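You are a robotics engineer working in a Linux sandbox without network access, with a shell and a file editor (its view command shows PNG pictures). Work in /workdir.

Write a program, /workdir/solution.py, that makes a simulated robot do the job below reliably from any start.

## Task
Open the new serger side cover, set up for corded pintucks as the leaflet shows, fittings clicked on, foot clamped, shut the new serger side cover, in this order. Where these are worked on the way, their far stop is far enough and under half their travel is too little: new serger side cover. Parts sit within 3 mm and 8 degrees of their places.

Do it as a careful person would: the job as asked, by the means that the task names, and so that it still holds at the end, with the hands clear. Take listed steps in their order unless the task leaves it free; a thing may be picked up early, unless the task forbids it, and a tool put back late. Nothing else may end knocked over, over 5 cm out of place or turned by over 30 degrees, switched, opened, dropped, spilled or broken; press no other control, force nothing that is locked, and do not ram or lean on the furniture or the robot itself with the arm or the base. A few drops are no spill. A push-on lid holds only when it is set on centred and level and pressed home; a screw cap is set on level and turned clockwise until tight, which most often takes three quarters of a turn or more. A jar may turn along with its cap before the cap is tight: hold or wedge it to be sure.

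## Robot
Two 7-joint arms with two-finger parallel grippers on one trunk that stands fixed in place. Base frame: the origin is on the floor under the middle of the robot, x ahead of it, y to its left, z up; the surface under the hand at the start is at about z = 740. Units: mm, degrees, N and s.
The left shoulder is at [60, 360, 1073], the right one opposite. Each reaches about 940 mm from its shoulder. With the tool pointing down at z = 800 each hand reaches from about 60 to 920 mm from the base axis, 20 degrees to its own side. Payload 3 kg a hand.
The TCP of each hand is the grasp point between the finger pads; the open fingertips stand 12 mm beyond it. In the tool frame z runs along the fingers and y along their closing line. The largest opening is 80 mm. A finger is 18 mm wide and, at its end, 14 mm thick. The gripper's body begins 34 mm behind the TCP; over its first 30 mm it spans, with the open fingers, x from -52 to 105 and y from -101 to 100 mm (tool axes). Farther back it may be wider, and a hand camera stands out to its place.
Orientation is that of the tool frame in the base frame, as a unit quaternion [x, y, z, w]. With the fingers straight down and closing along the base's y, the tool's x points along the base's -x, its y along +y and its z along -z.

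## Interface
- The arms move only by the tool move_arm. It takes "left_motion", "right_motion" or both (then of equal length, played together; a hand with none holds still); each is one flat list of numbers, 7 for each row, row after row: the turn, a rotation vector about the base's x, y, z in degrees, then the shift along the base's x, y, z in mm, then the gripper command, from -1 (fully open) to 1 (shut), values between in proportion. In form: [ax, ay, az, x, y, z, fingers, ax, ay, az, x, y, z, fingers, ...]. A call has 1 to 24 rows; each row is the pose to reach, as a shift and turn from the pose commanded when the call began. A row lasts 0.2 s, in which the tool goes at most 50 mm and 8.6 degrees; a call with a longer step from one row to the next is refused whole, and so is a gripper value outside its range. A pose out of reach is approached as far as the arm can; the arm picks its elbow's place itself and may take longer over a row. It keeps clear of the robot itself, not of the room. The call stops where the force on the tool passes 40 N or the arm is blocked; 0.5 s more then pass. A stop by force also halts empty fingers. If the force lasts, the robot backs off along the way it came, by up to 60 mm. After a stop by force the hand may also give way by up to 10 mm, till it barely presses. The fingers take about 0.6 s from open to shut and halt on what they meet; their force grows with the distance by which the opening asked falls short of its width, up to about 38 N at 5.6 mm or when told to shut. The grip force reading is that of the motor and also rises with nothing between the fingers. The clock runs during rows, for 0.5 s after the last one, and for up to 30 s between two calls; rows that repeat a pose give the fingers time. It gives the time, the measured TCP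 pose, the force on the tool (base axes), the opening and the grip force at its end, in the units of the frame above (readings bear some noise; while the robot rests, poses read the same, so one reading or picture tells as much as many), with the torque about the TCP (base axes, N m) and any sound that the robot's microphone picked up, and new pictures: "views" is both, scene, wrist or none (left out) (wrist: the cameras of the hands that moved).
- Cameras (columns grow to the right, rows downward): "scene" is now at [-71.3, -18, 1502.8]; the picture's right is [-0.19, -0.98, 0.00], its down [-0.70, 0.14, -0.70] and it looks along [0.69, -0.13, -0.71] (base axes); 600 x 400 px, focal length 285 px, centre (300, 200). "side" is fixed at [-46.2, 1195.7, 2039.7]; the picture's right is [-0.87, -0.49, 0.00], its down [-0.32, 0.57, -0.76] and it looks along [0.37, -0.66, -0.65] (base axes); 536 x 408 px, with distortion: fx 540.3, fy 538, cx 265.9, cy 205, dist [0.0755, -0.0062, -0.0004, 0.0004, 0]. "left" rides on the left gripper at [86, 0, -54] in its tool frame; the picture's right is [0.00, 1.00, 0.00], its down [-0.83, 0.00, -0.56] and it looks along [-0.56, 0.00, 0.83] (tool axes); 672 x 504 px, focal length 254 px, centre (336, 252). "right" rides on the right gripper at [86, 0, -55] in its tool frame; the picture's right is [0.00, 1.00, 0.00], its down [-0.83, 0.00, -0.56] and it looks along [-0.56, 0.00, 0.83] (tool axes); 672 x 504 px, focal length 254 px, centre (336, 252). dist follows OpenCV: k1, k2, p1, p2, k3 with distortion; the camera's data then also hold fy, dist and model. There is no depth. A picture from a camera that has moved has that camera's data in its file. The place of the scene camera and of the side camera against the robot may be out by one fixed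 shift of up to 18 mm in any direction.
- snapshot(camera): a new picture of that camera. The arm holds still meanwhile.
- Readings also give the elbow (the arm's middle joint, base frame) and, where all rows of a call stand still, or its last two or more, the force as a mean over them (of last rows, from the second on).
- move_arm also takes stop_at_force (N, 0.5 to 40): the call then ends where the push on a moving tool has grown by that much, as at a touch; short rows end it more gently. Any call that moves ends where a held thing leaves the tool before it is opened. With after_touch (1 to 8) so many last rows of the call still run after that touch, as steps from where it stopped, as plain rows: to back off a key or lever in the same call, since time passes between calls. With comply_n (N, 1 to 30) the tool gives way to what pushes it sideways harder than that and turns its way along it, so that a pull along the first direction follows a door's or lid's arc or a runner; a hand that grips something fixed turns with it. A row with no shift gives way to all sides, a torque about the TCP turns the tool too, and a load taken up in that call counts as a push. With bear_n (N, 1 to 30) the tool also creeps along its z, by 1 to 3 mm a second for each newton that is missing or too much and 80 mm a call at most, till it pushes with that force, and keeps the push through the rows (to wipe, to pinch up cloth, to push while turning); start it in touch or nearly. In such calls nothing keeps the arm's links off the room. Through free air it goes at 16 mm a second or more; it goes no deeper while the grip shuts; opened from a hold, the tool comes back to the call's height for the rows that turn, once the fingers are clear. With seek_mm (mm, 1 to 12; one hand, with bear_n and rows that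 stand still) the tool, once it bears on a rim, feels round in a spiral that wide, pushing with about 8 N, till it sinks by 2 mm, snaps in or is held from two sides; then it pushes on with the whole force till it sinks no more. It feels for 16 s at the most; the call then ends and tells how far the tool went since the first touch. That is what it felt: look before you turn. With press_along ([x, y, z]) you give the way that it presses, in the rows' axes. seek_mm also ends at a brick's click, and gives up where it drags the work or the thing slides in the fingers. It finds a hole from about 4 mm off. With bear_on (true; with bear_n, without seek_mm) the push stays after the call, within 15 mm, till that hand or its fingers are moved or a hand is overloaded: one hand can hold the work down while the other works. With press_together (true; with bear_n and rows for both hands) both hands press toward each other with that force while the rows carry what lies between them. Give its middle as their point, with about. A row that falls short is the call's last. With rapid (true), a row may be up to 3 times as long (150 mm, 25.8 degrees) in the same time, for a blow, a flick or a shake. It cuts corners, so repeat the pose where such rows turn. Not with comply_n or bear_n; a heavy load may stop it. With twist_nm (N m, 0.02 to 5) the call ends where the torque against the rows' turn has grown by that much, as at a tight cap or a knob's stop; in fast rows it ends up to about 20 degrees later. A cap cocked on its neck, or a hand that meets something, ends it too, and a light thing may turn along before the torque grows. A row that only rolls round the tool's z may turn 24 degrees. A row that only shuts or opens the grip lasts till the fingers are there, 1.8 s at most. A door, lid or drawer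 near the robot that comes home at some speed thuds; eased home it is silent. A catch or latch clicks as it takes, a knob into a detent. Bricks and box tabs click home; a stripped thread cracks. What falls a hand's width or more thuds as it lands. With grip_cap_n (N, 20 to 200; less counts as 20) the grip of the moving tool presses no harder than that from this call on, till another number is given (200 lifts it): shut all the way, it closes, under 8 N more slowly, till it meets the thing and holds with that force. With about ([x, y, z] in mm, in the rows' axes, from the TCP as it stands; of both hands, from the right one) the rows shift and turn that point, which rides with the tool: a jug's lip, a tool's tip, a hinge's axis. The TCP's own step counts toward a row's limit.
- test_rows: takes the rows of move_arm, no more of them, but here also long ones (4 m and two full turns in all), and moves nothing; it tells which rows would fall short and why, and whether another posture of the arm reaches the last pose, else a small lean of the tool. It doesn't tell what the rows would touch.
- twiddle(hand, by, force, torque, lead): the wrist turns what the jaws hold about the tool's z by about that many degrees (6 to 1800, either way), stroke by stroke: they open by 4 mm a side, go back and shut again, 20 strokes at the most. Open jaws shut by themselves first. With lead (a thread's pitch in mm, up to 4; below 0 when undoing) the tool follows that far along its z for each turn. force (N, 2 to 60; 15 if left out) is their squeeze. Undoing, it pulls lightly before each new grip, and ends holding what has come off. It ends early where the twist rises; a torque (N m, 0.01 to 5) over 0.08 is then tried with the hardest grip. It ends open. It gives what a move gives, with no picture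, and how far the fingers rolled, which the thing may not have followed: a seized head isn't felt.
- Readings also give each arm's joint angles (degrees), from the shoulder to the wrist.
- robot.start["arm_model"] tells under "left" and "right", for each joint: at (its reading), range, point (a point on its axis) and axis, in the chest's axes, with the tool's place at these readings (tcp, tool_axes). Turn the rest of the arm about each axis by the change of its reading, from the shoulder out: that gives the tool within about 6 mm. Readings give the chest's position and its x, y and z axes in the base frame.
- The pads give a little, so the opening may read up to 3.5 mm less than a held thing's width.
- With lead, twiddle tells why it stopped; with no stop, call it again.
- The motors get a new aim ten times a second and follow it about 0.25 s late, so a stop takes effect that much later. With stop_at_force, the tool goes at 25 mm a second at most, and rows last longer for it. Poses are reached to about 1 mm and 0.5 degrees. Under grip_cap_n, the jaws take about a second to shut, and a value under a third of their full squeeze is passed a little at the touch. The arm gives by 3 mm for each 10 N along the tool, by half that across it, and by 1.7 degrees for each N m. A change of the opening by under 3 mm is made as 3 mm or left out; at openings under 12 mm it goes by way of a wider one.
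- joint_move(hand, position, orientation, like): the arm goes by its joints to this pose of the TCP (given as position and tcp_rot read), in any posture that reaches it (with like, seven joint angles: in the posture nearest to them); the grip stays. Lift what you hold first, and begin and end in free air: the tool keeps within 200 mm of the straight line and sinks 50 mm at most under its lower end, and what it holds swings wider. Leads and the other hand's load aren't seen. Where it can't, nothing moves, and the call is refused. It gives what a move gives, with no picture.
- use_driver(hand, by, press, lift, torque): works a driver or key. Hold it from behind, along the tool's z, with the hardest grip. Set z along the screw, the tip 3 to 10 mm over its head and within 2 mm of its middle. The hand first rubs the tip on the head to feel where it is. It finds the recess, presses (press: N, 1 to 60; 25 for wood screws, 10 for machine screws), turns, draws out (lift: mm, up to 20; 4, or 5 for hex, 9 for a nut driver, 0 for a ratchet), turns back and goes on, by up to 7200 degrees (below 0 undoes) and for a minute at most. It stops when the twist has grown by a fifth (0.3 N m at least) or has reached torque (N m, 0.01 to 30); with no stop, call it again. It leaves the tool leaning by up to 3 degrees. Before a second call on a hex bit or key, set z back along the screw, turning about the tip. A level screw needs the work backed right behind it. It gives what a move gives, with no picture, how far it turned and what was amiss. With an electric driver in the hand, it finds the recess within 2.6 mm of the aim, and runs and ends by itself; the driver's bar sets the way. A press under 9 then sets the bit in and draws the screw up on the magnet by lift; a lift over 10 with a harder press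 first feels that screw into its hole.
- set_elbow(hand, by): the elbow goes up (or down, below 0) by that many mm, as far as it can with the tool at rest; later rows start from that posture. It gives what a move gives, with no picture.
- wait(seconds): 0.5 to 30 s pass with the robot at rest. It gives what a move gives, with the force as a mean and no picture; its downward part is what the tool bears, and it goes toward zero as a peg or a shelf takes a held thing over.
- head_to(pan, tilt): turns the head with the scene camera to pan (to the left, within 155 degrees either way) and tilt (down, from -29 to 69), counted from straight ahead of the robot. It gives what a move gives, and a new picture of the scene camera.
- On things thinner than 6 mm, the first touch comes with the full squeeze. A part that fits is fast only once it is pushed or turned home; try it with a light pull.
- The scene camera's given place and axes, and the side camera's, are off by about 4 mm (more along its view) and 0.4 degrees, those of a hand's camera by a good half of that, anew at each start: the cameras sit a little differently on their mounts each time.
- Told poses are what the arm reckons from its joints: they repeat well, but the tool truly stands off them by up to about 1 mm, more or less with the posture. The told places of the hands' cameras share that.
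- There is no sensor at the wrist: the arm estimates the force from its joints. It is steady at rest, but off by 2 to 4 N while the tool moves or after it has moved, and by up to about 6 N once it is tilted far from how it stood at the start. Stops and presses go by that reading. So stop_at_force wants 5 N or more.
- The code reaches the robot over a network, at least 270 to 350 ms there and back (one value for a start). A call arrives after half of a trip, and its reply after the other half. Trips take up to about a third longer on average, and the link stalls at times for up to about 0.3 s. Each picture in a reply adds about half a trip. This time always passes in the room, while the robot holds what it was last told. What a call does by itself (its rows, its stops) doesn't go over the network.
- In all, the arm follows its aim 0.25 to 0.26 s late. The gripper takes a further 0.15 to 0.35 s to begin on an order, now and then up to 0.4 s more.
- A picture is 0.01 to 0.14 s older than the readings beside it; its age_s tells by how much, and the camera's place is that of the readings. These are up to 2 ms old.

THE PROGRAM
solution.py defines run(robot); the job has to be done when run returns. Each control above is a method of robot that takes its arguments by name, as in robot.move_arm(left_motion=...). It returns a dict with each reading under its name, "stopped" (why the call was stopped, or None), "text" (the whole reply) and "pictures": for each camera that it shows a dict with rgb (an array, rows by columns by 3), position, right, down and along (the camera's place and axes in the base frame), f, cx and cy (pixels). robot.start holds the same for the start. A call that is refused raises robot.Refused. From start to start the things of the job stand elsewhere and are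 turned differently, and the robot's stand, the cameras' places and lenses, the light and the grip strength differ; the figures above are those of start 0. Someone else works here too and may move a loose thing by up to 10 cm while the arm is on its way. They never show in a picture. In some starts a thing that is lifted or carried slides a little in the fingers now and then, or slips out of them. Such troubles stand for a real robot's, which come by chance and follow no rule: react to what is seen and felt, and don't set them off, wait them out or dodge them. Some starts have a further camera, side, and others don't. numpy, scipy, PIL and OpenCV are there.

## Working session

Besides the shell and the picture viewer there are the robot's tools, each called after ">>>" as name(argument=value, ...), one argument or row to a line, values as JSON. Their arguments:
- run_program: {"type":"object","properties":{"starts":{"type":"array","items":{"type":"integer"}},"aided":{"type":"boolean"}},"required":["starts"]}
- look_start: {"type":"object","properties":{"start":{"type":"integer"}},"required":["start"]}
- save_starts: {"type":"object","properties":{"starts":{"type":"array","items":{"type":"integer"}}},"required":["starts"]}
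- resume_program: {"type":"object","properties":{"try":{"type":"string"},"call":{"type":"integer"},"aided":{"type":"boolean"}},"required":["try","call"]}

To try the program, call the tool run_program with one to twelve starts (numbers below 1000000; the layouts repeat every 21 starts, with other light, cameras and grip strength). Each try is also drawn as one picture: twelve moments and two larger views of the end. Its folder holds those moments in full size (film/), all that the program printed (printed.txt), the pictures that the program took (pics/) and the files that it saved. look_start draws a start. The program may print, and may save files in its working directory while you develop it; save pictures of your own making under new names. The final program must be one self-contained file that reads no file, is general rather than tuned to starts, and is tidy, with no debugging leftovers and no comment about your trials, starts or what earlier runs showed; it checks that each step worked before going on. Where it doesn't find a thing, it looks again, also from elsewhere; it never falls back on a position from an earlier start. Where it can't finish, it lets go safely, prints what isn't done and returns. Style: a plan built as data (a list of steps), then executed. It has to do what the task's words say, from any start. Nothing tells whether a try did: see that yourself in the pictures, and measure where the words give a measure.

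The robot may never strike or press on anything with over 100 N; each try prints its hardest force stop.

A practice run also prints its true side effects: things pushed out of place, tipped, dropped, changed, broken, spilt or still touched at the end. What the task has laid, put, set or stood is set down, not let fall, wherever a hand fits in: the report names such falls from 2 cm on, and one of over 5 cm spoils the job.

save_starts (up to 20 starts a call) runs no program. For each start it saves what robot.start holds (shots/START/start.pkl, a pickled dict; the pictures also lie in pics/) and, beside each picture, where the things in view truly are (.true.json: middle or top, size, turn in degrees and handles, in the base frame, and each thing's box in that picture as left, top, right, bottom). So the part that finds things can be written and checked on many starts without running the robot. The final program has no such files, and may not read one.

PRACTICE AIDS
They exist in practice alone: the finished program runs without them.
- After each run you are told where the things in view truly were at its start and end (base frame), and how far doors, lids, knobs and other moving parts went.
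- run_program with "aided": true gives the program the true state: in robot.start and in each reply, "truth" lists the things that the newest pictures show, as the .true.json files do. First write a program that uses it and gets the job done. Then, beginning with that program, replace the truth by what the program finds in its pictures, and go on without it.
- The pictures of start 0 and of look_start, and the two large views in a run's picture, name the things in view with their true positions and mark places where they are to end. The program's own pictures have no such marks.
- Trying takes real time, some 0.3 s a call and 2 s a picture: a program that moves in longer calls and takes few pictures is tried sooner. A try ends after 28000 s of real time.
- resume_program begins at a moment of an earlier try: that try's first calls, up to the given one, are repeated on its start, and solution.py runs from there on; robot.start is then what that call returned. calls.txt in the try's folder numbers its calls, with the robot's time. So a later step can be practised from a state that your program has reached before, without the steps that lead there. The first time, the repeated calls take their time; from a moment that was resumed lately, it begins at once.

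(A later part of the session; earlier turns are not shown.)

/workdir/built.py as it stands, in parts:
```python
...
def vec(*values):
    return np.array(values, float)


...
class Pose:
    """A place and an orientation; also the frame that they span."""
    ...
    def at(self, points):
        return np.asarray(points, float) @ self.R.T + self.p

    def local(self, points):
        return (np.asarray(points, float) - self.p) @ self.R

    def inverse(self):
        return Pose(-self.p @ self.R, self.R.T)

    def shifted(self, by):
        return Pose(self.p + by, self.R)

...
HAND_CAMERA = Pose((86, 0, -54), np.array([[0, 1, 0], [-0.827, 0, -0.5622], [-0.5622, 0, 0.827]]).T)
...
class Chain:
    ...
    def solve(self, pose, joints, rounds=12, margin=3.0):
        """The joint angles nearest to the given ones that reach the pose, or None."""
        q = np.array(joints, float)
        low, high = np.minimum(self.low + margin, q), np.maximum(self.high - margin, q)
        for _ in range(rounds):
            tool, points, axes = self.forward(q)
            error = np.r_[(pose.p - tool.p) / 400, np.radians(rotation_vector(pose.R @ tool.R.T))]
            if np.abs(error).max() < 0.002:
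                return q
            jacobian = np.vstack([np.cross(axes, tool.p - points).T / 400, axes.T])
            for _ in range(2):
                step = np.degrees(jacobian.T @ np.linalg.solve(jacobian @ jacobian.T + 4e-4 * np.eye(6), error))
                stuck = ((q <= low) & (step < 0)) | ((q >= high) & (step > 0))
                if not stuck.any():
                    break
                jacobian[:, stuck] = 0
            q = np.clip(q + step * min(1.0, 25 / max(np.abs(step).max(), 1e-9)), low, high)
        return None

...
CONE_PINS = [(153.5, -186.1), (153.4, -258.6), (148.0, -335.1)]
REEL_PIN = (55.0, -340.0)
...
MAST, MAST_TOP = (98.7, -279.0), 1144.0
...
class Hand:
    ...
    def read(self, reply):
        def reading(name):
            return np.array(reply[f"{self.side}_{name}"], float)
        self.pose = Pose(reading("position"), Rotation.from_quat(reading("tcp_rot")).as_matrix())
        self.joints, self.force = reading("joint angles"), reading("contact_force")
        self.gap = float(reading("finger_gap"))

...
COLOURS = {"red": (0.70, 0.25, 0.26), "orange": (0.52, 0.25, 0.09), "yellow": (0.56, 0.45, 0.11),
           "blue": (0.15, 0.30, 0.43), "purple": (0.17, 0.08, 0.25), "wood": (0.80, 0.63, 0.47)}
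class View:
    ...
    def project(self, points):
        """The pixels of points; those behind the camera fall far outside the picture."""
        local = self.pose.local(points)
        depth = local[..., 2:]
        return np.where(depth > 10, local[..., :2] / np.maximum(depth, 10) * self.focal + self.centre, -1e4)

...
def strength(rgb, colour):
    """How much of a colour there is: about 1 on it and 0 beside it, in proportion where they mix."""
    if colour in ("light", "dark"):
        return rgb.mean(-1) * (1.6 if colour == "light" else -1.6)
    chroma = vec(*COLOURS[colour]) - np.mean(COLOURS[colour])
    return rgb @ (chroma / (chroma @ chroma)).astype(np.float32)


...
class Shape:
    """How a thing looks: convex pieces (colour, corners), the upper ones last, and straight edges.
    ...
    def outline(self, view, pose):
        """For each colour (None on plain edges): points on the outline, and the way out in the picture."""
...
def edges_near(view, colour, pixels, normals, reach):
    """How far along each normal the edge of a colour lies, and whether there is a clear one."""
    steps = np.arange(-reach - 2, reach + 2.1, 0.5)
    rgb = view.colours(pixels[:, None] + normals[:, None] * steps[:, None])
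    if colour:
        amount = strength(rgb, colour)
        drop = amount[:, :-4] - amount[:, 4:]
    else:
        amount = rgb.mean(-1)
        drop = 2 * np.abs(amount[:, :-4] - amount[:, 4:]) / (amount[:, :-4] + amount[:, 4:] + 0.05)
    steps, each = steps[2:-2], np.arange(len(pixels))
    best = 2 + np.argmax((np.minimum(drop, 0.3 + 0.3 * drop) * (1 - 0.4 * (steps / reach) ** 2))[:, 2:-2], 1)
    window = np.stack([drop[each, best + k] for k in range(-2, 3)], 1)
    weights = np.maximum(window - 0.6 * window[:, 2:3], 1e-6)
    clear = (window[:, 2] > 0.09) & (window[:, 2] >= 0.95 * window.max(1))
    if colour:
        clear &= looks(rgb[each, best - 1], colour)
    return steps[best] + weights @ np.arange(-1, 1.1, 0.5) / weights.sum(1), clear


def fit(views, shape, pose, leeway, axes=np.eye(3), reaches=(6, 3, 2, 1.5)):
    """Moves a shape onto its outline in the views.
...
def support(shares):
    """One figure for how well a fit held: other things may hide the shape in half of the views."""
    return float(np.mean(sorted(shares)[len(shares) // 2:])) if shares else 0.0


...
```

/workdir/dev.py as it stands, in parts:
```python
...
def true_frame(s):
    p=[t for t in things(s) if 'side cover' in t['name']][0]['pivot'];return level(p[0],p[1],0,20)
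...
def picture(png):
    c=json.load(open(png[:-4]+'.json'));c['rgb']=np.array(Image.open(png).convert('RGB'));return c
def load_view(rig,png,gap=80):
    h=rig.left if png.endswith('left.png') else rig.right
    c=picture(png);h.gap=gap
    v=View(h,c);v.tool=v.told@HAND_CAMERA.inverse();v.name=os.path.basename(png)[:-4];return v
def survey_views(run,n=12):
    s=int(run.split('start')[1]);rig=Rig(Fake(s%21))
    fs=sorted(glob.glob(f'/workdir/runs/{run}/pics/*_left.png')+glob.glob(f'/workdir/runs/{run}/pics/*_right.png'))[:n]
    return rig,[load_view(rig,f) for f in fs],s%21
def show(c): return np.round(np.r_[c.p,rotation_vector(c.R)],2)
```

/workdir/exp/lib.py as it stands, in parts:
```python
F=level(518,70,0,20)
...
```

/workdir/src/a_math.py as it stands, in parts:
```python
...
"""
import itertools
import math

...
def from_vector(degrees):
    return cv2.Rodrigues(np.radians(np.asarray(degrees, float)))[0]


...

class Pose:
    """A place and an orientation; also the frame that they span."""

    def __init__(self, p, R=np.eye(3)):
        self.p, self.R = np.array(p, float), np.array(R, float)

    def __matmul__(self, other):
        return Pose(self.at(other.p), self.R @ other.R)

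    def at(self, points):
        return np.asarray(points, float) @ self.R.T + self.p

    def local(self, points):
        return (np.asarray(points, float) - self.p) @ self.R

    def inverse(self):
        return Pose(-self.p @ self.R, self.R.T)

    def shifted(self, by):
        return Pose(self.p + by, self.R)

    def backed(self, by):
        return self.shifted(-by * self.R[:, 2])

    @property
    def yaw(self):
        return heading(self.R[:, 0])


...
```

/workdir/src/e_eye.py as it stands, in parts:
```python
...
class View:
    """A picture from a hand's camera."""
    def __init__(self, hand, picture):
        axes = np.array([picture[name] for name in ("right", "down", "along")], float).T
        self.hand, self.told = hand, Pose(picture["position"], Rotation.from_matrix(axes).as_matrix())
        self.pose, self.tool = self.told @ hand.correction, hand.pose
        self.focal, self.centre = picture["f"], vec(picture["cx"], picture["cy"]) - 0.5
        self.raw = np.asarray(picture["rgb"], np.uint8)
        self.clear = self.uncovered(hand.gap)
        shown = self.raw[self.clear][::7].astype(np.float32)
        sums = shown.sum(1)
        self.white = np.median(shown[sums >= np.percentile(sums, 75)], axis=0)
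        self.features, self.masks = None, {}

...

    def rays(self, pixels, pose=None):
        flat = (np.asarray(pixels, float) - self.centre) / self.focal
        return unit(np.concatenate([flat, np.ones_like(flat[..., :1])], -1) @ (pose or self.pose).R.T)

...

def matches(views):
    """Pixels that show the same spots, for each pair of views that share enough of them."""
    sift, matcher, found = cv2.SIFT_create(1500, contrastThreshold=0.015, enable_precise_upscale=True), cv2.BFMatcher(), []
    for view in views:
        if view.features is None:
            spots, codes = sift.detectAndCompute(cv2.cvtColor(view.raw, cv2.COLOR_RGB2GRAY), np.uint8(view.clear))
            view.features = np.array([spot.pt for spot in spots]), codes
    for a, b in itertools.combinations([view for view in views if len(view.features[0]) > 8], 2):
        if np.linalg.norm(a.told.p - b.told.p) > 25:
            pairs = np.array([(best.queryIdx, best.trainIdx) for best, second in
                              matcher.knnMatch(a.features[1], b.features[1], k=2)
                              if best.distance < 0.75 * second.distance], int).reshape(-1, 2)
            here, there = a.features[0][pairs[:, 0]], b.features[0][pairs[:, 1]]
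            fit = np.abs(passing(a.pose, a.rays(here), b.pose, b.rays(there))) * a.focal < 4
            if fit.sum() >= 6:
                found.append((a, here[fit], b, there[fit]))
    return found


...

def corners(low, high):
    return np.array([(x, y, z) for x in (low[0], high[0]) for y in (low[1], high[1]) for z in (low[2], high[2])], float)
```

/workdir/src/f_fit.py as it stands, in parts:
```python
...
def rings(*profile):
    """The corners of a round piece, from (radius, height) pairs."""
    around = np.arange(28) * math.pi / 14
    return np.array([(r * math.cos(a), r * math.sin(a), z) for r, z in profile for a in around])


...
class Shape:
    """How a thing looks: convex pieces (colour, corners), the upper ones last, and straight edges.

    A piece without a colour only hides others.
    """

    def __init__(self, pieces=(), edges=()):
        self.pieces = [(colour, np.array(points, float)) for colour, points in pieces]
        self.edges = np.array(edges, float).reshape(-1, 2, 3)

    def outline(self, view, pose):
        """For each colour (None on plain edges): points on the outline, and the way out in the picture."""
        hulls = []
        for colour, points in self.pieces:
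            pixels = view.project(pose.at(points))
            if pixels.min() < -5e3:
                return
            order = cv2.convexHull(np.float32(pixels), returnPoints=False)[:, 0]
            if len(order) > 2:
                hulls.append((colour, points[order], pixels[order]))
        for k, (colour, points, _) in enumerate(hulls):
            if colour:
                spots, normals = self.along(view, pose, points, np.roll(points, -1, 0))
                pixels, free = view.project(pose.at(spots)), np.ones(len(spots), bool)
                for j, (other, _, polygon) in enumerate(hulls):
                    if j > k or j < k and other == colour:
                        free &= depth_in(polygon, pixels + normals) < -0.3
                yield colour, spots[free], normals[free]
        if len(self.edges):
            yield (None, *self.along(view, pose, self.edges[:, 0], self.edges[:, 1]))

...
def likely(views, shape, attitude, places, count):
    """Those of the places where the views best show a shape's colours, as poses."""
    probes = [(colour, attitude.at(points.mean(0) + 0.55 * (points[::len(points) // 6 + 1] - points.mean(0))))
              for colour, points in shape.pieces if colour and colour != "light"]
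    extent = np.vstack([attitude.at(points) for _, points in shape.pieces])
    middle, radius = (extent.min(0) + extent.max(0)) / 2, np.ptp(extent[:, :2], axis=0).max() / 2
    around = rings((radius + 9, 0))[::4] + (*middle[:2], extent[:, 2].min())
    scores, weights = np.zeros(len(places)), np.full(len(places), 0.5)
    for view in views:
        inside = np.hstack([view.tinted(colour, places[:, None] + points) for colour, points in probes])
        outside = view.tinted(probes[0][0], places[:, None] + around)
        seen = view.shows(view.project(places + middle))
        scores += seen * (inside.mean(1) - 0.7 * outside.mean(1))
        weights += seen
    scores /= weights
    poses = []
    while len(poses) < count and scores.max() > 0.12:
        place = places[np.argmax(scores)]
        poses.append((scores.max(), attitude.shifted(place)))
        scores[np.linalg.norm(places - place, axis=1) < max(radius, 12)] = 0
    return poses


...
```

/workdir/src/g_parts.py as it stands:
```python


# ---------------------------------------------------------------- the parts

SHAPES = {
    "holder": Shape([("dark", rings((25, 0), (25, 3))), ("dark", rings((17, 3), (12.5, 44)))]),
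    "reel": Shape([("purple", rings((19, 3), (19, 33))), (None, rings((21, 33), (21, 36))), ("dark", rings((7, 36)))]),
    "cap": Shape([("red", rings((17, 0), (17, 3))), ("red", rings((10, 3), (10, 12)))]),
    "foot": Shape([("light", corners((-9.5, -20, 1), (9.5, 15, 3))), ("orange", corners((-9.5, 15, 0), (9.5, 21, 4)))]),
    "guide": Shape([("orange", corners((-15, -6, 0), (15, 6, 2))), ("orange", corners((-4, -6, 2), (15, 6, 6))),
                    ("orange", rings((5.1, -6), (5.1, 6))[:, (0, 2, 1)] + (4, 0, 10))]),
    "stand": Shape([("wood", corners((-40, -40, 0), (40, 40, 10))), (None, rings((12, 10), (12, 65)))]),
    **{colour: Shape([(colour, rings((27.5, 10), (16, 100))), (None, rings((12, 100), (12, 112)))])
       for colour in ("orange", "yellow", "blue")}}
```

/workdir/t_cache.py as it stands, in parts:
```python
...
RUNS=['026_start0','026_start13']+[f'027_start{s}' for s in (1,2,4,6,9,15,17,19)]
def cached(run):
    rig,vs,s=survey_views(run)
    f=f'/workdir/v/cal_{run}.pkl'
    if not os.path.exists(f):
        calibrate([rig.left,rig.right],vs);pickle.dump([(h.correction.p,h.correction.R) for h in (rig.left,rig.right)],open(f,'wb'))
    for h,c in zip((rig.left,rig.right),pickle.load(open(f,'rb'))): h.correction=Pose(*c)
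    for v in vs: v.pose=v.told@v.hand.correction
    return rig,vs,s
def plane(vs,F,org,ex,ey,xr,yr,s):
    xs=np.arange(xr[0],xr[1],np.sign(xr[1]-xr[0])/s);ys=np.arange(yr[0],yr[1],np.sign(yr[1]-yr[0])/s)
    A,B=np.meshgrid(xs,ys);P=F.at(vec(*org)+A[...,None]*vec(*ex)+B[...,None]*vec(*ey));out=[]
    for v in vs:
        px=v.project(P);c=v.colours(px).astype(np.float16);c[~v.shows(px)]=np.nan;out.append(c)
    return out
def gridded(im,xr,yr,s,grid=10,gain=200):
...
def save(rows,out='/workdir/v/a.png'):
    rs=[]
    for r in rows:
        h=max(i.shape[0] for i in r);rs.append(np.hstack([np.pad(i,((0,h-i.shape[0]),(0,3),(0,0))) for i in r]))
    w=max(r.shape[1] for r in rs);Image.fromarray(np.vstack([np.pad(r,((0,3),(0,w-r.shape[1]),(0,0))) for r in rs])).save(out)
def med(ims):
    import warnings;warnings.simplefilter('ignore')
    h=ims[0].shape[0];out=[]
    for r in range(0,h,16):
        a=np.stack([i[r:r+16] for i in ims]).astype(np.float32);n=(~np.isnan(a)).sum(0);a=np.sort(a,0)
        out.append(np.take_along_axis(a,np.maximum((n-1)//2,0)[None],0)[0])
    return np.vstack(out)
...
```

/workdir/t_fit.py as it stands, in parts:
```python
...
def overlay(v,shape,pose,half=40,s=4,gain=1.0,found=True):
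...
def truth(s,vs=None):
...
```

```bash
cd /workdir && python - <<'E'
s=open('/workdir/src/e_eye.py').read()
s=s.replace('''        self.hand, self.told = hand, Pose(picture["position"], Rotation.from_matrix(axes).as_matrix())
''','''        self.hand, self.told = hand, Pose(hand.pose.at(HAND_CAMERA.p), Rotation.from_matrix(axes).as_matrix())
''')
open('/workdir/src/e_eye.py','w').write(s)
s=open('/workdir/dev.py').read()
s=s.replace('''    c=picture(png);h.gap=gap
    v=View(h,c);v.tool=v.told@HAND_CAMERA.inverse();''','''    c=picture(png);h.gap=gap
    cam=Pose(c['position'],Rotation.from_matrix(np.array([c[n] for n in ('right','down','along')]).T).as_matrix())
    h.pose=tool or cam@HAND_CAMERA.inverse()
    v=View(h,c);''').replace("def load_view(rig,png,gap=80):","def load_view(rig,png,gap=80,tool=None):")
s=s.replace('''    return rig,[load_view(rig,f) for f in fs],s%21''','''    P=pickle.load(open(f'/workdir/runs/{run}/poses.pkl','rb'))
    return rig,[load_view(rig,f,p[3],Pose(p[1],p[2])) for f,p in zip(fs[2:],P)],s%21''')
open('/workdir/dev.py','w').write(s)
E
rm v/cal_*.pkl; cat > t_fin.py <<'E'
from t_fit import *
import copy
fr=[];
for run in RUNS:
    rig,vs,s=cached(run)
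    for h in (rig.left,rig.right):
        own=[v for v in vs if v.hand is h];v=copy.copy(own[0]);v.clear=np.ones_like(v.clear)
        v.raw=np.uint8(np.median([o.raw for o in own],axis=0));v.pose=HAND_CAMERA@h.correction;g=40
        ims=[]
        for sd in (1,-1):
            ims.append(plane([v],Pose((0,0,0)),(9,0,0),(0,sd,0),(0,0,1),(35,60),(22,-28),14)[0])
        fr.append(np.hstack(ims))
m=np.median(np.float32(fr),0)
save([[gridded(m[:,:350],(35,60),(22,-28),14,5,400),gridded(m[:,350:],(35,60),(22,-28),14,5,400)]])
E
python t_fin.py
```

```text
(no output)
```

View /workdir/v/a.png

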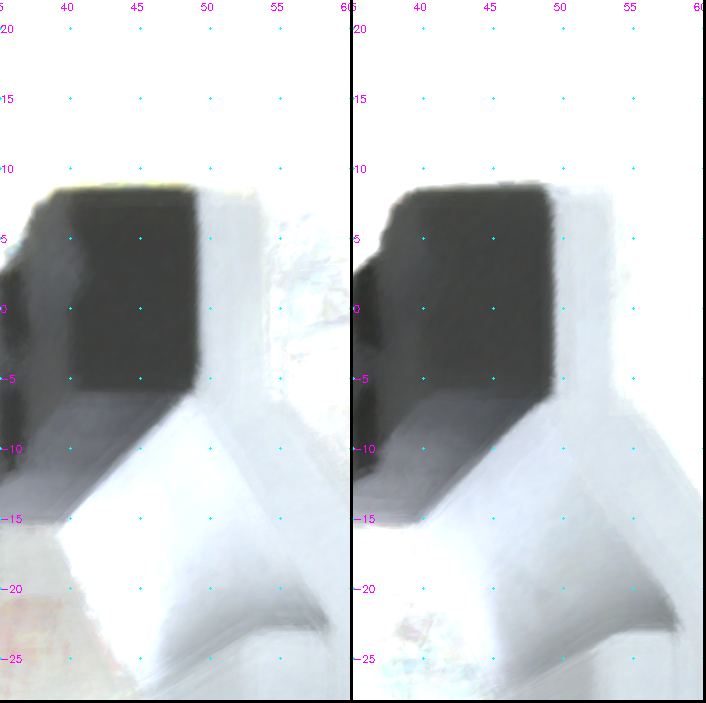

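```bash
cd /workdir && python - <<'E'
s=open('/workdir/src/e_eye.py').read()
i=s.index('def matches(views)');j=s.index('def corners(')
s=s[:i].rstrip()+'\n'
open('/workdir/src/e_eye.py','w').write(s)
s=open('/workdir/src/a_math.py').read()
s=s.replace('import itertools\n','import copy\nimport itertools\n')
s=s.replace('''class Pose:''','''def corners(low, high):
    return np.array(list(itertools.product(*zip(low, high))), float)


class Pose:''')
open('/workdir/src/a_math.py','w').write(s)
E
cat > src/f_mount.py <<'E'


# ---------------------------------------------------------------- how the cameras sit on the hands

def matches(views):
    """Pixels that show the same spots, for each pair of views that share enough of them."""
    sift, matcher = cv2.SIFT_create(1500, contrastThreshold=0.015, enable_precise_upscale=True), cv2.BFMatcher()
    features, found = [], []
    for view in views:
        spots, codes = sift.detectAndCompute(cv2.cvtColor(view.raw, cv2.COLOR_RGB2GRAY), np.uint8(view.clear))
        if len(spots) > 8:
            features.append((view, np.array([spot.pt for spot in spots]), codes))
    for (a, spots_a, codes_a), (b, spots_b, codes_b) in itertools.combinations(features, 2):
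        pairs = np.array([(best.queryIdx, best.trainIdx) for best, second in matcher.knnMatch(codes_a, codes_b, k=2)
                          if best.distance < 0.75 * second.distance], int).reshape(-1, 2)
        here, there = spots_a[pairs[:, 0]], spots_b[pairs[:, 1]]
        near = np.abs(passing(a, here, b, there)) < 4
        if near.sum() >= 6 and np.linalg.norm(a.pose.p - b.pose.p) > 25:
            found.append((a, here[near], b, there[near]))
    return found


def passing(a, here, b, there):
    """By how many pixels the rays of two views miss each other."""
    base, rays_a, rays_b = b.pose.p - a.pose.p, a.rays(here), b.rays(there)
    spread = np.sum(np.cross(base, rays_a) ** 2 + np.cross(base, rays_b) ** 2, 1)
    return a.focal * np.cross(rays_a, rays_b) @ base / np.sqrt(spread + 1e-9)


def shift_by_fingers(hand, views):
    """Where the camera sits, going by the edges of the open fingers' pads in its views."""
    own = [view for view in views if view.hand is hand]
    still = copy.copy(own[0])
    still.raw, still.clear = np.uint8(np.median([view.raw for view in own], axis=0)), np.ones_like(still.clear)
    still.pose = HAND_CAMERA @ hand.correction
    pad = np.array([[(9, 1, 8.6), (9, 8, 8.6)], [(9, 9.1, 7), (9, 9.1, -4)],
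                    [(7, 9.1, -6.2), (-7, 9.1, -6.2)], [(-9, 1, -6.2), (-9, 8, -6.2)]]) + (0, still.gap / 2, 0)
    seen, shares = fit([still], Shape(edges=np.vstack([pad, pad * (1, -1, 1)])), Pose((0, 0, 0)), (5, 5, 5, 0, 0, 0),
                       reaches=(8, 4, 2, 2))
    return hand.correction.p - seen.p @ HAND_CAMERA.R if support(shares) > 0.6 else None


def calibrate(hands, views):
    """Finds how each camera sits on its hand. Returns the matches that it went by."""
    found, shifts = matches(views), [None] * len(hands)

    def misses(x):
        for hand, shift, six in zip(hands, shifts, x.reshape(-1, 6)):
            hand.correction = Pose(six[:3] if shift is None else shift, from_vector(six[3:] / 10))
        for view in views:
            view.pose = view.told @ view.hand.correction
        return np.concatenate([x * 0.1] + [passing(*match) for match in found])
    x = np.zeros(6 * len(hands))
    for _ in range(3):
        x = least_squares(misses, x, loss="cauchy", f_scale=0.3).x
        misses(x)
        shifts = [shift_by_fingers(hand, views) for hand in hands]
    misses(x)
    return found
E
sed -i 's/        self.pose, self.tool = self.told @ hand.correction, hand.pose/        self.pose, self.tool, self.gap = self.told @ hand.correction, hand.pose, hand.gap/; s/self.features, self.masks = None, {}/self.masks = {}/; s/def rays(self, pixels, pose=None):/def rays(self, pixels):/; s/@ (pose or self.pose).R.T)/@ self.pose.R.T)/' src/e_eye.py
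python - <<'E'
s=open('/workdir/src/g_parts.py').read()
s=s.replace('corners((-40, -40, 0), (40, 40, 10))','corners((-45, -40, 10), (45, 40, 10))')
open('/workdir/src/g_parts.py','w').write(s)
E
rm v/cal_*.pkl; cat > t_var.py <<'E'
from t_fit import *
for run in RUNS:
    rig,vs,s=survey_views(run)
    f=calibrate([rig.left,rig.right],vs)
    res=[np.abs(passing(*m)) for m in f]
    same=np.concatenate([r for r,(a,_,b,_) in zip(res,f) if a.hand is b.hand]);cross=np.concatenate([r for r,(a,_,b,_) in zip(res,f) if a.hand is not b.hand])
    d=[fit(vs,SHAPES[k],p,(10,10,0,0,0,10*(k in ('guide','stand'))))[0].p-p.p for k,p in sorted(truth(s,vs),key=lambda t:(t[0]!='guide',t[0]!='stand')) if k not in('foot',)]
    print(s,f"{np.median(same):.3f} {np.median(cross):.3f} L{np.round(d[0][:2],1)} R{np.round(np.median(d[2:],0)[:2],1)} stand{np.round(d[1][:2],1)}",show(rig.left.correction),show(rig.right.correction),np.round(shift_by_fingers(rig.left,vs)-rig.left.correction.p,2))
E
time python t_var.py
```

```text
0 0.147 0.156 L[0.3 0.2] R[ 0.6 -0.9] stand[-5.4 -0.7] [ 1.33  1.44 -1.07  0.14  0.08 -0.05] [-1.19  2.05 -0.12  0.03 -0.14  0.14] [0. 0. 0.]
13 0.228 0.190 L[0.3 0.5] R[-0.   0.5] stand[4.  2.9] [-2.26 -1.01  1.43 -0.25  0.09 -0.18] [-0.55  0.68 -3.26 -0.24  0.17 -0.05] [-0.    0.    0.01]
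1 0.187 0.163 L[-1.   0.7] R[-0.7 -0.2] stand[2.9 2.9] [ 2.55 -0.46  0.42  0.2   0.06 -0.31] [ 4.03  0.51 -4.74 -0.14  0.18 -0.06] [ 0.01 -0.03  0.01]
2 0.168 0.151 L[-0.3  1.4] R[0.3 0. ] stand[-5.4 -2. ] [ 1.91 -0.14 -1.84  0.25  0.1   0.19] [ 2.21  1.06 -0.03  0.09 -0.04 -0.11] [-0.   -0.01  0.  ]
4 0.161 0.170 L[ 0.5 -0.4] R[ 0.3 -1.9] stand[-5.2 -3. ] [ 0.72  0.6  -4.76  0.03  0.16  0.11] [ 4.26  3.48  3.55  0.03 -0.12 -0.16] [-0.08 -0.01  0.13]
6 0.160 0.251 L[-0.5 -1.6] R[-1.1 -0.2] stand[ 3.9 -0.2] [ 0.13  0.62 -2.11  0.19  0.17 -0.02] [-1.49  0.7  -1.18 -0.07  0.11  0.22] [-0.   -0.01 -0.  ]
9 0.240 0.163 L[-1.1 -0.8] R[-0.2 -0.7] stand[ 5.5 -0. ] [-0.32  1.74 -3.43 -0.32  0.24 -0.19] [-0.97 -0.12 -8.59  0.16  0.11  0.06] [0.15 0.16 0.07]
15 0.175 0.156 L[-0.   1.2] R[-0.6  0.3] stand[ 4.5 -1.8] [ 0.01  0.81  1.74 -0.02  0.03  0.03] [ 2.23  0.95 -3.08 -0.07 -0.36  0.09] [0. 0. 0.]
17 0.152 0.126 L[ 1.2 -0.5] R[ 0.5 -1.6] stand[-5.2  0.4] [-0.76  0.32 -5.19  0.02 -0.03  0.08] [-0.06  1.96  0.53 -0.2  -0.02 -0.21] [0.06 0.05 0.  ]
19 0.140 0.132 L[ 0.6 -0.6] R[ 0.6 -1.3] stand[4.9 0.9] [ 1.1   2.7  -2.56 -0.05  0.3  -0.16] [-1.36  2.43 -2.5  -0.07 -0.23  0.07] [ 0. -0. -0.]
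real	0m33.849s
user	0m50.007s
sys	0m1.042s
```

```bash
cd /workdir && python - <<'E'
s=open('/workdir/src/f_fit.py').read()
s=s.replace('''        amount = rgb.mean(-1)
        drop = 2 * np.abs(amount[:, :-4] - amount[:, 4:]) / (amount[:, :-4] + amount[:, 4:] + 0.05)
''','''        amount = rgb.mean(-1)
        drop = np.abs(amount[:, :-4] - amount[:, 4:]) / (amount.mean(1, keepdims=True) + 0.03)
''')
open('/workdir/src/f_fit.py','w').write(s)
E
cat > t_fin.py <<'E'
from t_fit import *
import built,copy
keep=built.shift_by_fingers
rows=[]
for run in RUNS:
    rig,vs,s=survey_views(run)
    built.shift_by_fingers=lambda h,v:None
    calibrate([rig.left,rig.right],vs)
    for h in (rig.left,rig.right):
        own=[v for v in vs if v.hand is h];v=copy.copy(own[0]);v.clear=np.ones_like(v.clear)
        v.raw=np.uint8(np.median([o.raw for o in own],axis=0));v.pose=HAND_CAMERA@h.correction
        pad = np.array([[(9, 1, 8.6), (9, 8, 8.6)], [(9, 9.1, 7), (9, 9.1, -4)],[(7, 9.1, -6.2), (-7, 9.1, -6.2)], [(-9, 1, -6.2), (-9, 8, -6.2)]]) + (0, v.gap / 2, 0)
        E=np.vstack([pad,pad*(1,-1,1)])
        q,sh=fit([v],Shape(edges=E),Pose((0,0,0)),(5,5,5,0,0,0),reaches=(8,4,2,2))
        res=[]
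        for e in E:
            (c,sp,n),=Shape(edges=[e]).outline(v,q);off,cl=edges_near(v,None,v.project(q.at(sp)),n,3);res.append(np.median(off))
        rows.append(np.r_[q.p,sh,res,h.correction.p@HAND_CAMERA.R.T])
rows=np.array(rows);np.set_printoptions(linewidth=200,suppress=True)
for r in (rows[::2],rows[1::2]): print(np.round(np.mean(r,0),2),np.round(np.std(r,0),2),sep='\n')
E
python t_fin.py
```

```text
[-0.02 -0.11  0.46  0.75 -0.7   0.28 -1.13 -0.41  0.41 -0.39  1.14  0.18  0.12  0.48 -1.14]
[0.76 0.64 1.36 0.07 0.45 0.27 0.69 0.7  0.43 0.51 0.73 0.43 0.99 1.72 1.9 ]
[ 0.32 -0.33  0.26  0.76 -0.5   0.57 -0.88 -0.23  0.63 -0.36  1.13  0.3  -0.14  0.37 -1.86]
[0.94 0.52 0.78 0.07 0.4  0.6  0.55 0.32 0.49 0.5  0.66 0.49 2.3  1.81 2.27]
```

```bash
cd /workdir && cat > t_fin.py <<'E'
from t_fit import *
import built,copy
built.shift_by_fingers=lambda h,v:None
V=[]
for run in RUNS:
    rig,vs,s=survey_views(run)
    calibrate([rig.left,rig.right],vs)
    for h in (rig.left,rig.right):
        own=[v for v in vs if v.hand is h];v=copy.copy(own[0]);v.clear=np.ones_like(v.clear)
        v.raw=np.uint8(np.median([o.raw for o in own],axis=0));v.pose=HAND_CAMERA@h.correction;V.append(v)
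par=vec(8.6,9.1,-6.2,-6.2)
def model(p,g):
    pad = np.array([[(9, 1, p[0]), (9, 8, p[0])], [(9, p[1], 7), (9, p[1], -4)],[(7, p[1], p[2]), (-7, p[1], p[2])], [(-9, 1, p[3]), (-9, 8, p[3])]]) + (0, g / 2, 0)
    return np.vstack([pad,pad*(1,-1,1)])
np.set_printoptions(linewidth=200,suppress=True)
for it in range(5):
    Q=[fit([v],Shape(edges=model(par,v.gap)),Pose((0,0,0)),(5,5,5,0,0,0),reaches=(8,4,2,2)) for v in V]
    m=np.mean([q.p for q,_ in Q],0);D=[]
    for v,(q,sh) in zip(V,Q):
        q=q.shifted(-m*(1,0,1));d=[]
        for k,e in enumerate(model(par,v.gap)):
            (c,sp,n),=Shape(edges=[e]).outline(v,q);px=v.project(q.at(sp));off,cl=edges_near(v,None,px,n,3)
            ax=(Z,Y*(1 if k<4 else -1),Z,Z)[k%4];g=((v.project(q.at(sp+ax))-px)*n).sum(1)
            d.append(np.median(off/g))
        D.append(d)
    D=np.array(D);print(np.round(par,2),np.round(m,2),np.round(np.std([q.p for q,_ in Q],0),2),np.round(np.mean([s for _,s in Q]),2),np.round(np.median(D,0),2),np.round(D.std(0),2))
    par=par+np.median(D.reshape(-1,4),0)
E
python t_fin.py
```

```text
[ 8.6  9.1 -6.2 -6.2] [ 0.15 -0.22  0.36] [0.87 0.59 1.11] 0.76 [0.25 0.19 0.75 0.35 0.28 0.16 0.88 0.39] [0.21 0.2  0.27 0.25 0.22 0.21 0.29 0.17]
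[ 8.87  9.27 -5.39 -5.83] [ 0.01 -0.2   0.07] [0.87 0.6  1.07] 0.95 [-0.07  0.09  0.17 -0.05 -0.03  0.1   0.18 -0.01] [0.11 0.04 0.05 0.19 0.11 0.04 0.05 0.09]
[ 8.82  9.36 -5.22 -5.86] [-0.04 -0.2   0.06] [0.87 0.6  1.06] 0.97 [-0.01 -0.    0.09 -0.03  0.01  0.    0.1   0.02] [0.1  0.04 0.05 0.2  0.12 0.05 0.05 0.09]
[ 8.81  9.36 -5.13 -5.86] [ 0.  -0.2  0. ] [0.87 0.6  1.06] 0.97 [-0.01 -0.   -0.   -0.03  0.02  0.    0.    0.03] [0.1  0.04 0.05 0.21 0.12 0.04 0.05 0.09]
[ 8.81  9.36 -5.13 -5.86] [ 0.   -0.2   0.01] [0.87 0.6  1.06] 0.97 [-0.01 -0.   -0.   -0.03  0.02  0.    0.    0.03] [0.1  0.04 0.05 0.2  0.12 0.04 0.05 0.09]
```

```bash
cd /workdir && python - <<'E'
s=open('/workdir/src/f_mount.py').read()
i=s.index('    pad = np.array');j=s.index('    seen, shares')
s=s[:i]+'''    pad = PAD_EDGES + (0, still.gap / 2, 0)
'''+s[j:]
s=s.replace('''def matches(views):''','''PAD_EDGES = np.array([[(9, 1, 8.8), (9, 8, 8.8)], [(9, 9.35, 7), (9, 9.35, -4)],
                      [(7, 9.35, -5.15), (-7, 9.35, -5.15)], [(-9, 1, -5.85), (-9, 8, -5.85)]])


def matches(views):''').replace("for _ in range(3):\n        x = least","for _ in range(2):\n        x = least")
open('/workdir/src/f_mount.py','w').write(s)
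E
rm -f v/cal_*.pkl; cat > t_mach.py <<'E'
from t_fit import *
tp=[];dk=[];bd=[];fr=[]
for run in RUNS:
    rig,vs,s=cached(run);F=true_frame(s)
    front=[v for v in vs if F.local(v.pose.p)[0]<-170]
    back=[v for v in vs if F.local(v.pose.p)[0]>0]
    dk+=plane(back,F,(0,0,949),(0,1,0),(1,0,0),(-130,-380),(205,10),3)
    bd+=plane(front,F,(0,0,855),(0,1,0),(1,0,0),(10,-200),(-20,-140),4)
    fr+=plane(front,F,(-32,0,0),(0,1,0),(0,0,1),(-50,-260),(1000,930),4)
save([[gridded(med(dk),(-130,-380),(205,10),3,gain=170),np.vstack([gridded(med(bd),(10,-200),(-20,-140),4),gridded(med(fr),(-50,-260),(1000,930),4,gain=300)])]])
E
python t_mach.py; python t_fit.py
```

```text
0 blu(1.7,-1.0)66 cap(0.9,-0.9)68 foo(0.3,-0.2,1)55 gui(0.3,0.1,1)75 hol(0.7,-0.8)75 hol(0.6,-1.1)61 hol(-0.1,-0.7)46 ora(1.0,-0.8)67 ree(0.4,-0.5)64 sta(5.4,-0.1,-0)52 yel(0.4,-1.2)79
13 blu(0.6,1.5)60 cap(-0.2,0.6)85 foo(8.6,-3.8,-0)49 gui(0.2,0.5,-0)67 hol(-0.2,0.7)62 hol(-0.9,0.6)61 hol(-0.0,0.5)63 ora(-0.6,0.7)78 ree(-0.6,0.2)58 sta(2.9,2.6,1)52 yel(-0.5,0.4)77
1 blu(-0.8,0.2)57 cap(0.3,-0.6)60 foo(-1.1,0.4,1)59 gui(-0.9,0.6,1)79 hol(-1.2,-0.3)73 hol(-0.8,-0.3)45 hol(-1.1,0.3)47 ora(0.0,0.3)62 ree(-1.0,0.4)49 sta(2.4,2.8,-0)64 yel(0.0,-0.0)69
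2 blu(1.3,0.7)70 cap(0.7,0.1)59 foo(8.9,-1.9,-0)47 gui(-0.3,1.3,2)56 hol(0.1,0.2)68 hol(0.5,-0.3)52 hol(0.4,0.0)50 ora(0.3,-0.5)76 ree(1.1,0.1)55 sta(4.7,3.0,-0)60 yel(0.4,0.1)74
4 blu(0.4,-1.3)66 cap(1.1,-2.5)55 foo(0.0,-0.2,0)67 gui(0.8,-0.6,0)78 hol(0.7,-1.6)62 hol(0.3,-1.7)54 hol(-0.2,-1.4)50 ora(1.6,-2.1)72 ree(-0.0,-1.5)52 sta(5.7,-2.1,0)51 yel(0.5,-1.6)74
6 blu(-0.6,0.5)54 cap(-1.5,-0.5)71 foo(-0.8,-1.3,0)63 gui(-0.4,-1.3,0)72 hol(-1.0,0.5)59 hol(-1.8,-0.2)49 hol(-1.5,0.4)37 ora(-1.6,-0.5)68 ree(-1.1,-0.5)56 sta(3.5,-0.1,-1)50 yel(-0.7,-0.7)72
9 blu(1.0,-0.9)55 cap(0.4,-0.6)62 foo(-1.5,-1.3,-0)61 gui(-0.8,-1.1,1)72 hol(0.3,-0.1)71 hol(-0.3,-0.3)60 hol(-0.6,-0.6)66 ora(0.6,-1.2)70 ree(-0.6,-0.3)46 sta(5.1,-0.3,0)49 yel(-0.4,-0.5)76
15 blu(1.0,0.2)62 cap(-0.9,0.6)68 foo(-0.2,0.8,-1)60 gui(0.1,1.2,-0)70 hol(-0.5,-0.2)69 hol(-1.0,0.6)74 hol(-0.6,-0.2)63 ora(0.1,-0.3)72 ree(-0.1,0.6)60 sta(4.4,-1.8,0)45 yel(-0.7,0.8)72
17 blu(0.9,-1.2)57 cap(0.8,-1.6)59 foo(2.9,-0.1,-0)47 gui(1.3,-0.5,0)68 hol(0.4,-1.9)45 hol(0.5,-1.7)36 hol(0.3,-1.8)35 ora(0.4,-0.7)69 ree(0.2,-1.2)49 sta(4.6,-0.9,-0)49 yel(0.4,-1.3)78
19 blu(1.1,-1.3)54 cap(-0.5,-0.5)71 foo(-0.9,-0.0,1)61 gui(1.0,-0.3,0)77 hol(0.9,-0.8)70 hol(0.3,-0.3)68 hol(0.2,-1.5)54 ora(0.4,-0.8)73 ree(1.0,-0.7)43 sta(4.3,1.1,0)48 yel(0.9,-1.6)77
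```

View /workdir/v/a.png

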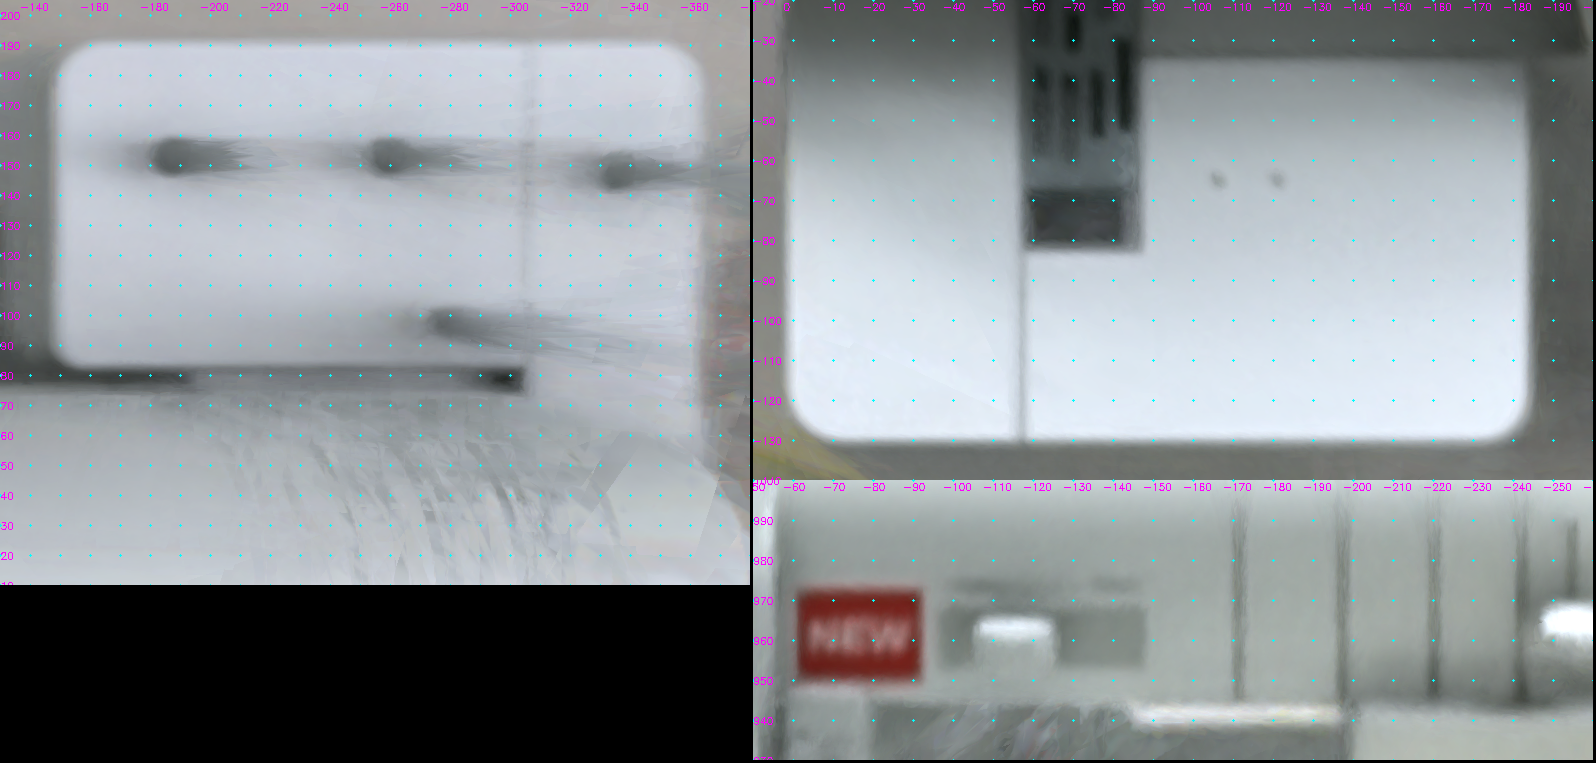

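```bash
cd /workdir && python - <<'E'
s=open('/workdir/src/f_fit.py').read()
s=s.replace('''    A piece without a colour only hides others.''','''    The colour "any" stands for an outline of either contrast; a piece without a colour only hides others.''')
s=s.replace('For each colour (None on plain edges): points','For each piece: its colour, points')
s=s.replace("yield (None, *self.along","yield (\"any\", *self.along")
s=s.replace('''    if colour:
        amount = strength(rgb, colour)
        drop = amount[:, :-4] - amount[:, 4:]
    else:
        amount = rgb.mean(-1)
        drop = np.abs(amount[:, :-4] - amount[:, 4:]) / (amount.mean(1, keepdims=True) + 0.03)
''','''    if colour == "any":
        amount = rgb.mean(-1)
        drop = np.abs(amount[:, :-4] - amount[:, 4:]) / (amount.mean(1, keepdims=True) + 0.03)
    else:
        amount = strength(rgb, colour)
        drop = amount[:, :-4] - amount[:, 4:]
''').replace('''    if colour:
        clear &=''','''    if colour != "any":
        clear &=''').replace('if colour and colour != "light"]','if colour in (*COLOURS, "dark")]')
open('/workdir/src/f_fit.py','w').write(s)
s=open('/workdir/src/g_parts.py').read()
s=s.replace('corners((-45, -40, 10), (45, 40, 10))','corners((-40, -40, 10), (49, 40, 10))')
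open('/workdir/src/g_parts.py','w').write(s)
E
cat > t_mach.py <<'E'
from t_fit import *
np.set_printoptions(linewidth=200,suppress=True)
E={'front':[(-129.7,-15,855),(-129.7,-170,855)],'left':[(-115,1.5,855),(-45,1.5,855)],'right':[(-115,-183.7,855),(-40,-183.7,855)],
'back':[(-34.5,-92,855),(-34.5,-178,855)],'plate r':[(-80,-87.5,855),(-40,-87.5,855)],'pocket':[(-82.3,-60,855),(-82.3,-85,855)],'plate l':[(-80,-57.5,855),(-40,-57.5,855)],
'deck b':[(191.5,-165,949),(191.5,-345,949)],'deck r':[(40,-364,949),(175,-364,949)],'deck l':[(100,-148,949),(175,-148,949)],'deck f':[(83.5,-165,949),(83.5,-290,949)]}
P={'label':('red',corners((-32,-92,949.5),(-32,-61,973)))}
for k,p in enumerate(CONE_PINS+[REEL_PIN]): P[f'pin{k}']=('any',rings((6.3,949),(5,1000),(3,1010))+(*p,0))
P['mast']=('any',rings((6.5,1108),(6.5,1144))+(*MAST,0));P['mast2']=('any',rings((5,1000),(5,1108))+(*MAST,0))
ALL=Shape(P.values(),list(E.values()))
R={k:[] for k in [*E,*P]}
for run in RUNS:
    rig,vs,s=cached(run);F=true_frame(s)
    G,sh=fit(vs,ALL,F,(5,5,0,0,0,2),reaches=(3,2,1.5))
    print(s,np.round(F.local(G.p),2),round(G.yaw,2),round(support(sh),2),np.round(F.local(G.at((120,-280,0)))-(120,-280,0),2))
    for k,e in E.items():
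        ax=0 if e[0][0]==e[1][0] else 1
        q,sh=fit(vs,Shape(edges=[e]),G,(2*(ax==0),2*ax,0,0,0,0),G.R,reaches=(2,2,1.5));R[k].append(np.r_[G.local(q.p),support(sh)])
    for k,p in P.items():
        q,sh=fit(vs,Shape([p]),G,(2,2,2*(k=='label'),0,0,0),G.R,reaches=(2,2,1.5));R[k].append(np.r_[G.local(q.p),support(sh)])
for k,r in R.items(): print(k,np.round(np.median(r,0),2),np.round(np.std(r,0),2))
rig,vs,s=cached(RUNS[0]);F=true_frame(s)
D=Shape([P[k] for k in P if k!='label'])
save([[overlay(vs[i],D,F,70,4,0.85) for i in (8,9,3)]])
E
python t_mach.py
```

```text
0 [ 0.1  -0.29  0.  ] 19.85 0.76 [-0.62 -0.6   0.  ]
13 [-0.21  0.54  0.  ] 19.96 0.67 [-0.43  0.45  0.  ]
1 [-0.96  0.65  0.  ] 19.98 0.73 [-1.08  0.6   0.  ]
2 [-0.15  0.47  0.  ] 19.96 0.69 [-0.34  0.38  0.  ]
4 [ 0.29 -0.98  0.  ] 19.8 0.68 [-0.7 -1.4  0. ]
6 [-1.07  0.34  0.  ] 19.92 0.72 [-1.46  0.17  0.  ]
9 [-0.61 -0.08  0.  ] 19.91 0.69 [-1.04 -0.26  0.  ]
15 [0.01 0.95 0.  ] 19.89 0.69 [-0.52  0.73  0.  ]
17 [ 0.05 -0.41  0.  ] 19.9 0.7 [-0.44 -0.62  0.  ]
19 [ 0.35 -0.3   0.  ] 19.92 0.67 [-0.03 -0.46  0.  ]
front [ 0.06 -0.    0.    0.98] [0.1  0.   0.   0.04]
left [-0.   -0.28  0.    0.96] [0.   0.32 0.   0.05]
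right [-0.   -0.27  0.    0.9 ] [0.   0.29 0.   0.09]
back [-0.28 -0.    0.    0.95] [0.16 0.   0.   0.09]
plate r [0.   0.44 0.   0.85] [0.   0.48 0.   0.11]
pocket [-0.09 -0.    0.    0.94] [0.25 0.   0.   0.06]
plate l [-0.    0.67  0.    0.85] [0.   0.22 0.   0.12]
deck b [-0.1  -0.    0.    0.92] [0.21 0.   0.   0.03]
deck r [ 0.   -0.24  0.    0.89] [0.   0.26 0.   0.06]
deck l [ 0.   -0.64  0.    0.94] [0.   0.47 0.   0.04]
deck f [ 0.47 -0.    0.    0.7 ] [0.31 0.   0.   0.11]
label [ 1.17  0.   -0.97  0.64] [0.44 0.22 0.49 0.12]
pin0 [-0.11 -0.36  0.    0.83] [0.18 0.18 0.   0.04]
pin1 [0.18 0.07 0.   0.79] [0.18 0.33 0.   0.04]
pin2 [0.59 0.45 0.   0.78] [0.41 0.34 0.   0.04]
pin3 [0.36 0.26 0.   0.62] [0.38 0.38 0.   0.06]
mast [-0.14  0.48  0.    0.72] [0.34 0.4  0.   0.06]
mast2 [-0.27  0.33  0.    0.82] [0.21 0.19 0.   0.02]
```

View /workdir/v/a.png

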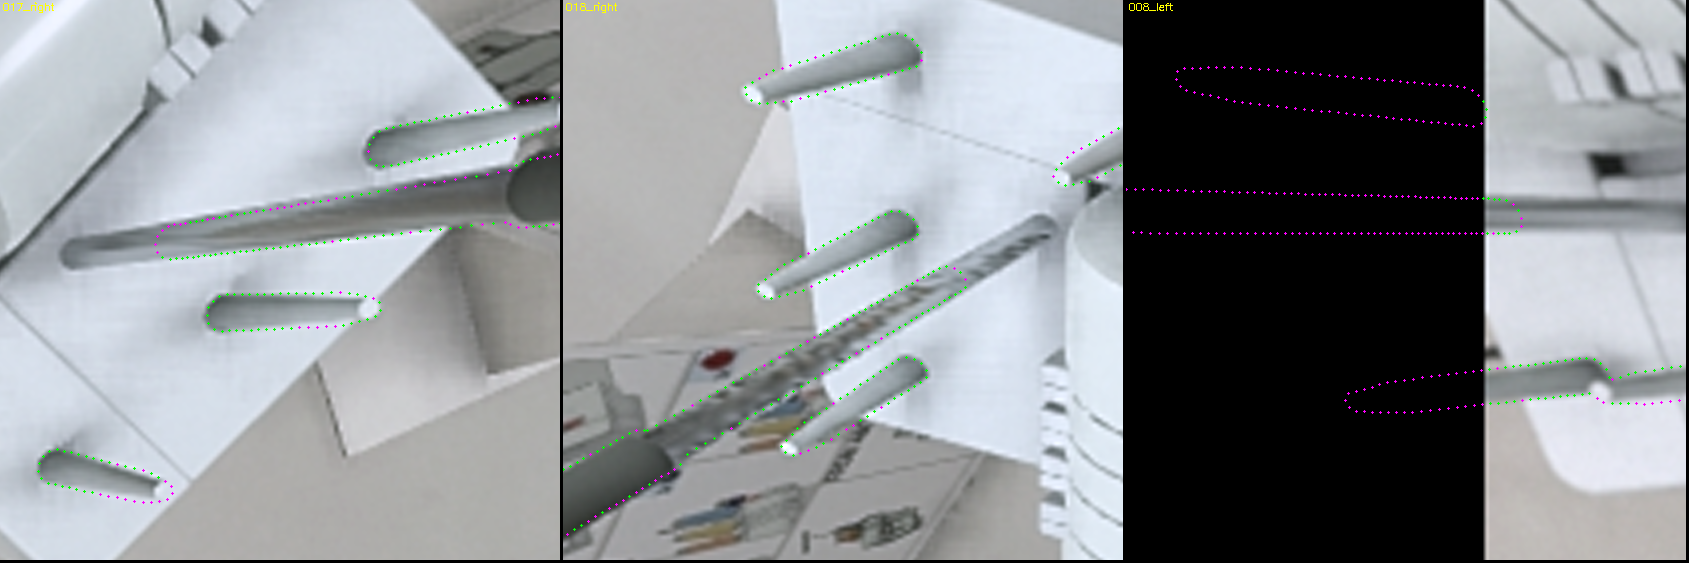

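```bash
cd /workdir && python - <<'E'
from t_fit import *
rows=[]
for run,idx in (('026_start0',(5,7,9)),('027_start17',(5,6,7))):
    rig,vs,s=cached(run);T=truth(s,vs);r=[]
    for k in ('holder','reel','cap','blue','foot','guide'):
        p=[p for n,p in T if n==k][-1]
        q,sh=fit(vs,SHAPES[k],p,(10,10,0,0,0,10*(k in('foot','guide'))))
        ii=idx if k not in('foot','guide') else (0,2,3)
        r.append(np.vstack([cv2.resize(overlay(vs[i],SHAPES[k],q,*((37,4) if k=='blue' else (18,8))),(290,290)) for i in ii[:2]]))
    rows.append(r)
save(rows)
E
```

```text
(no output)
```

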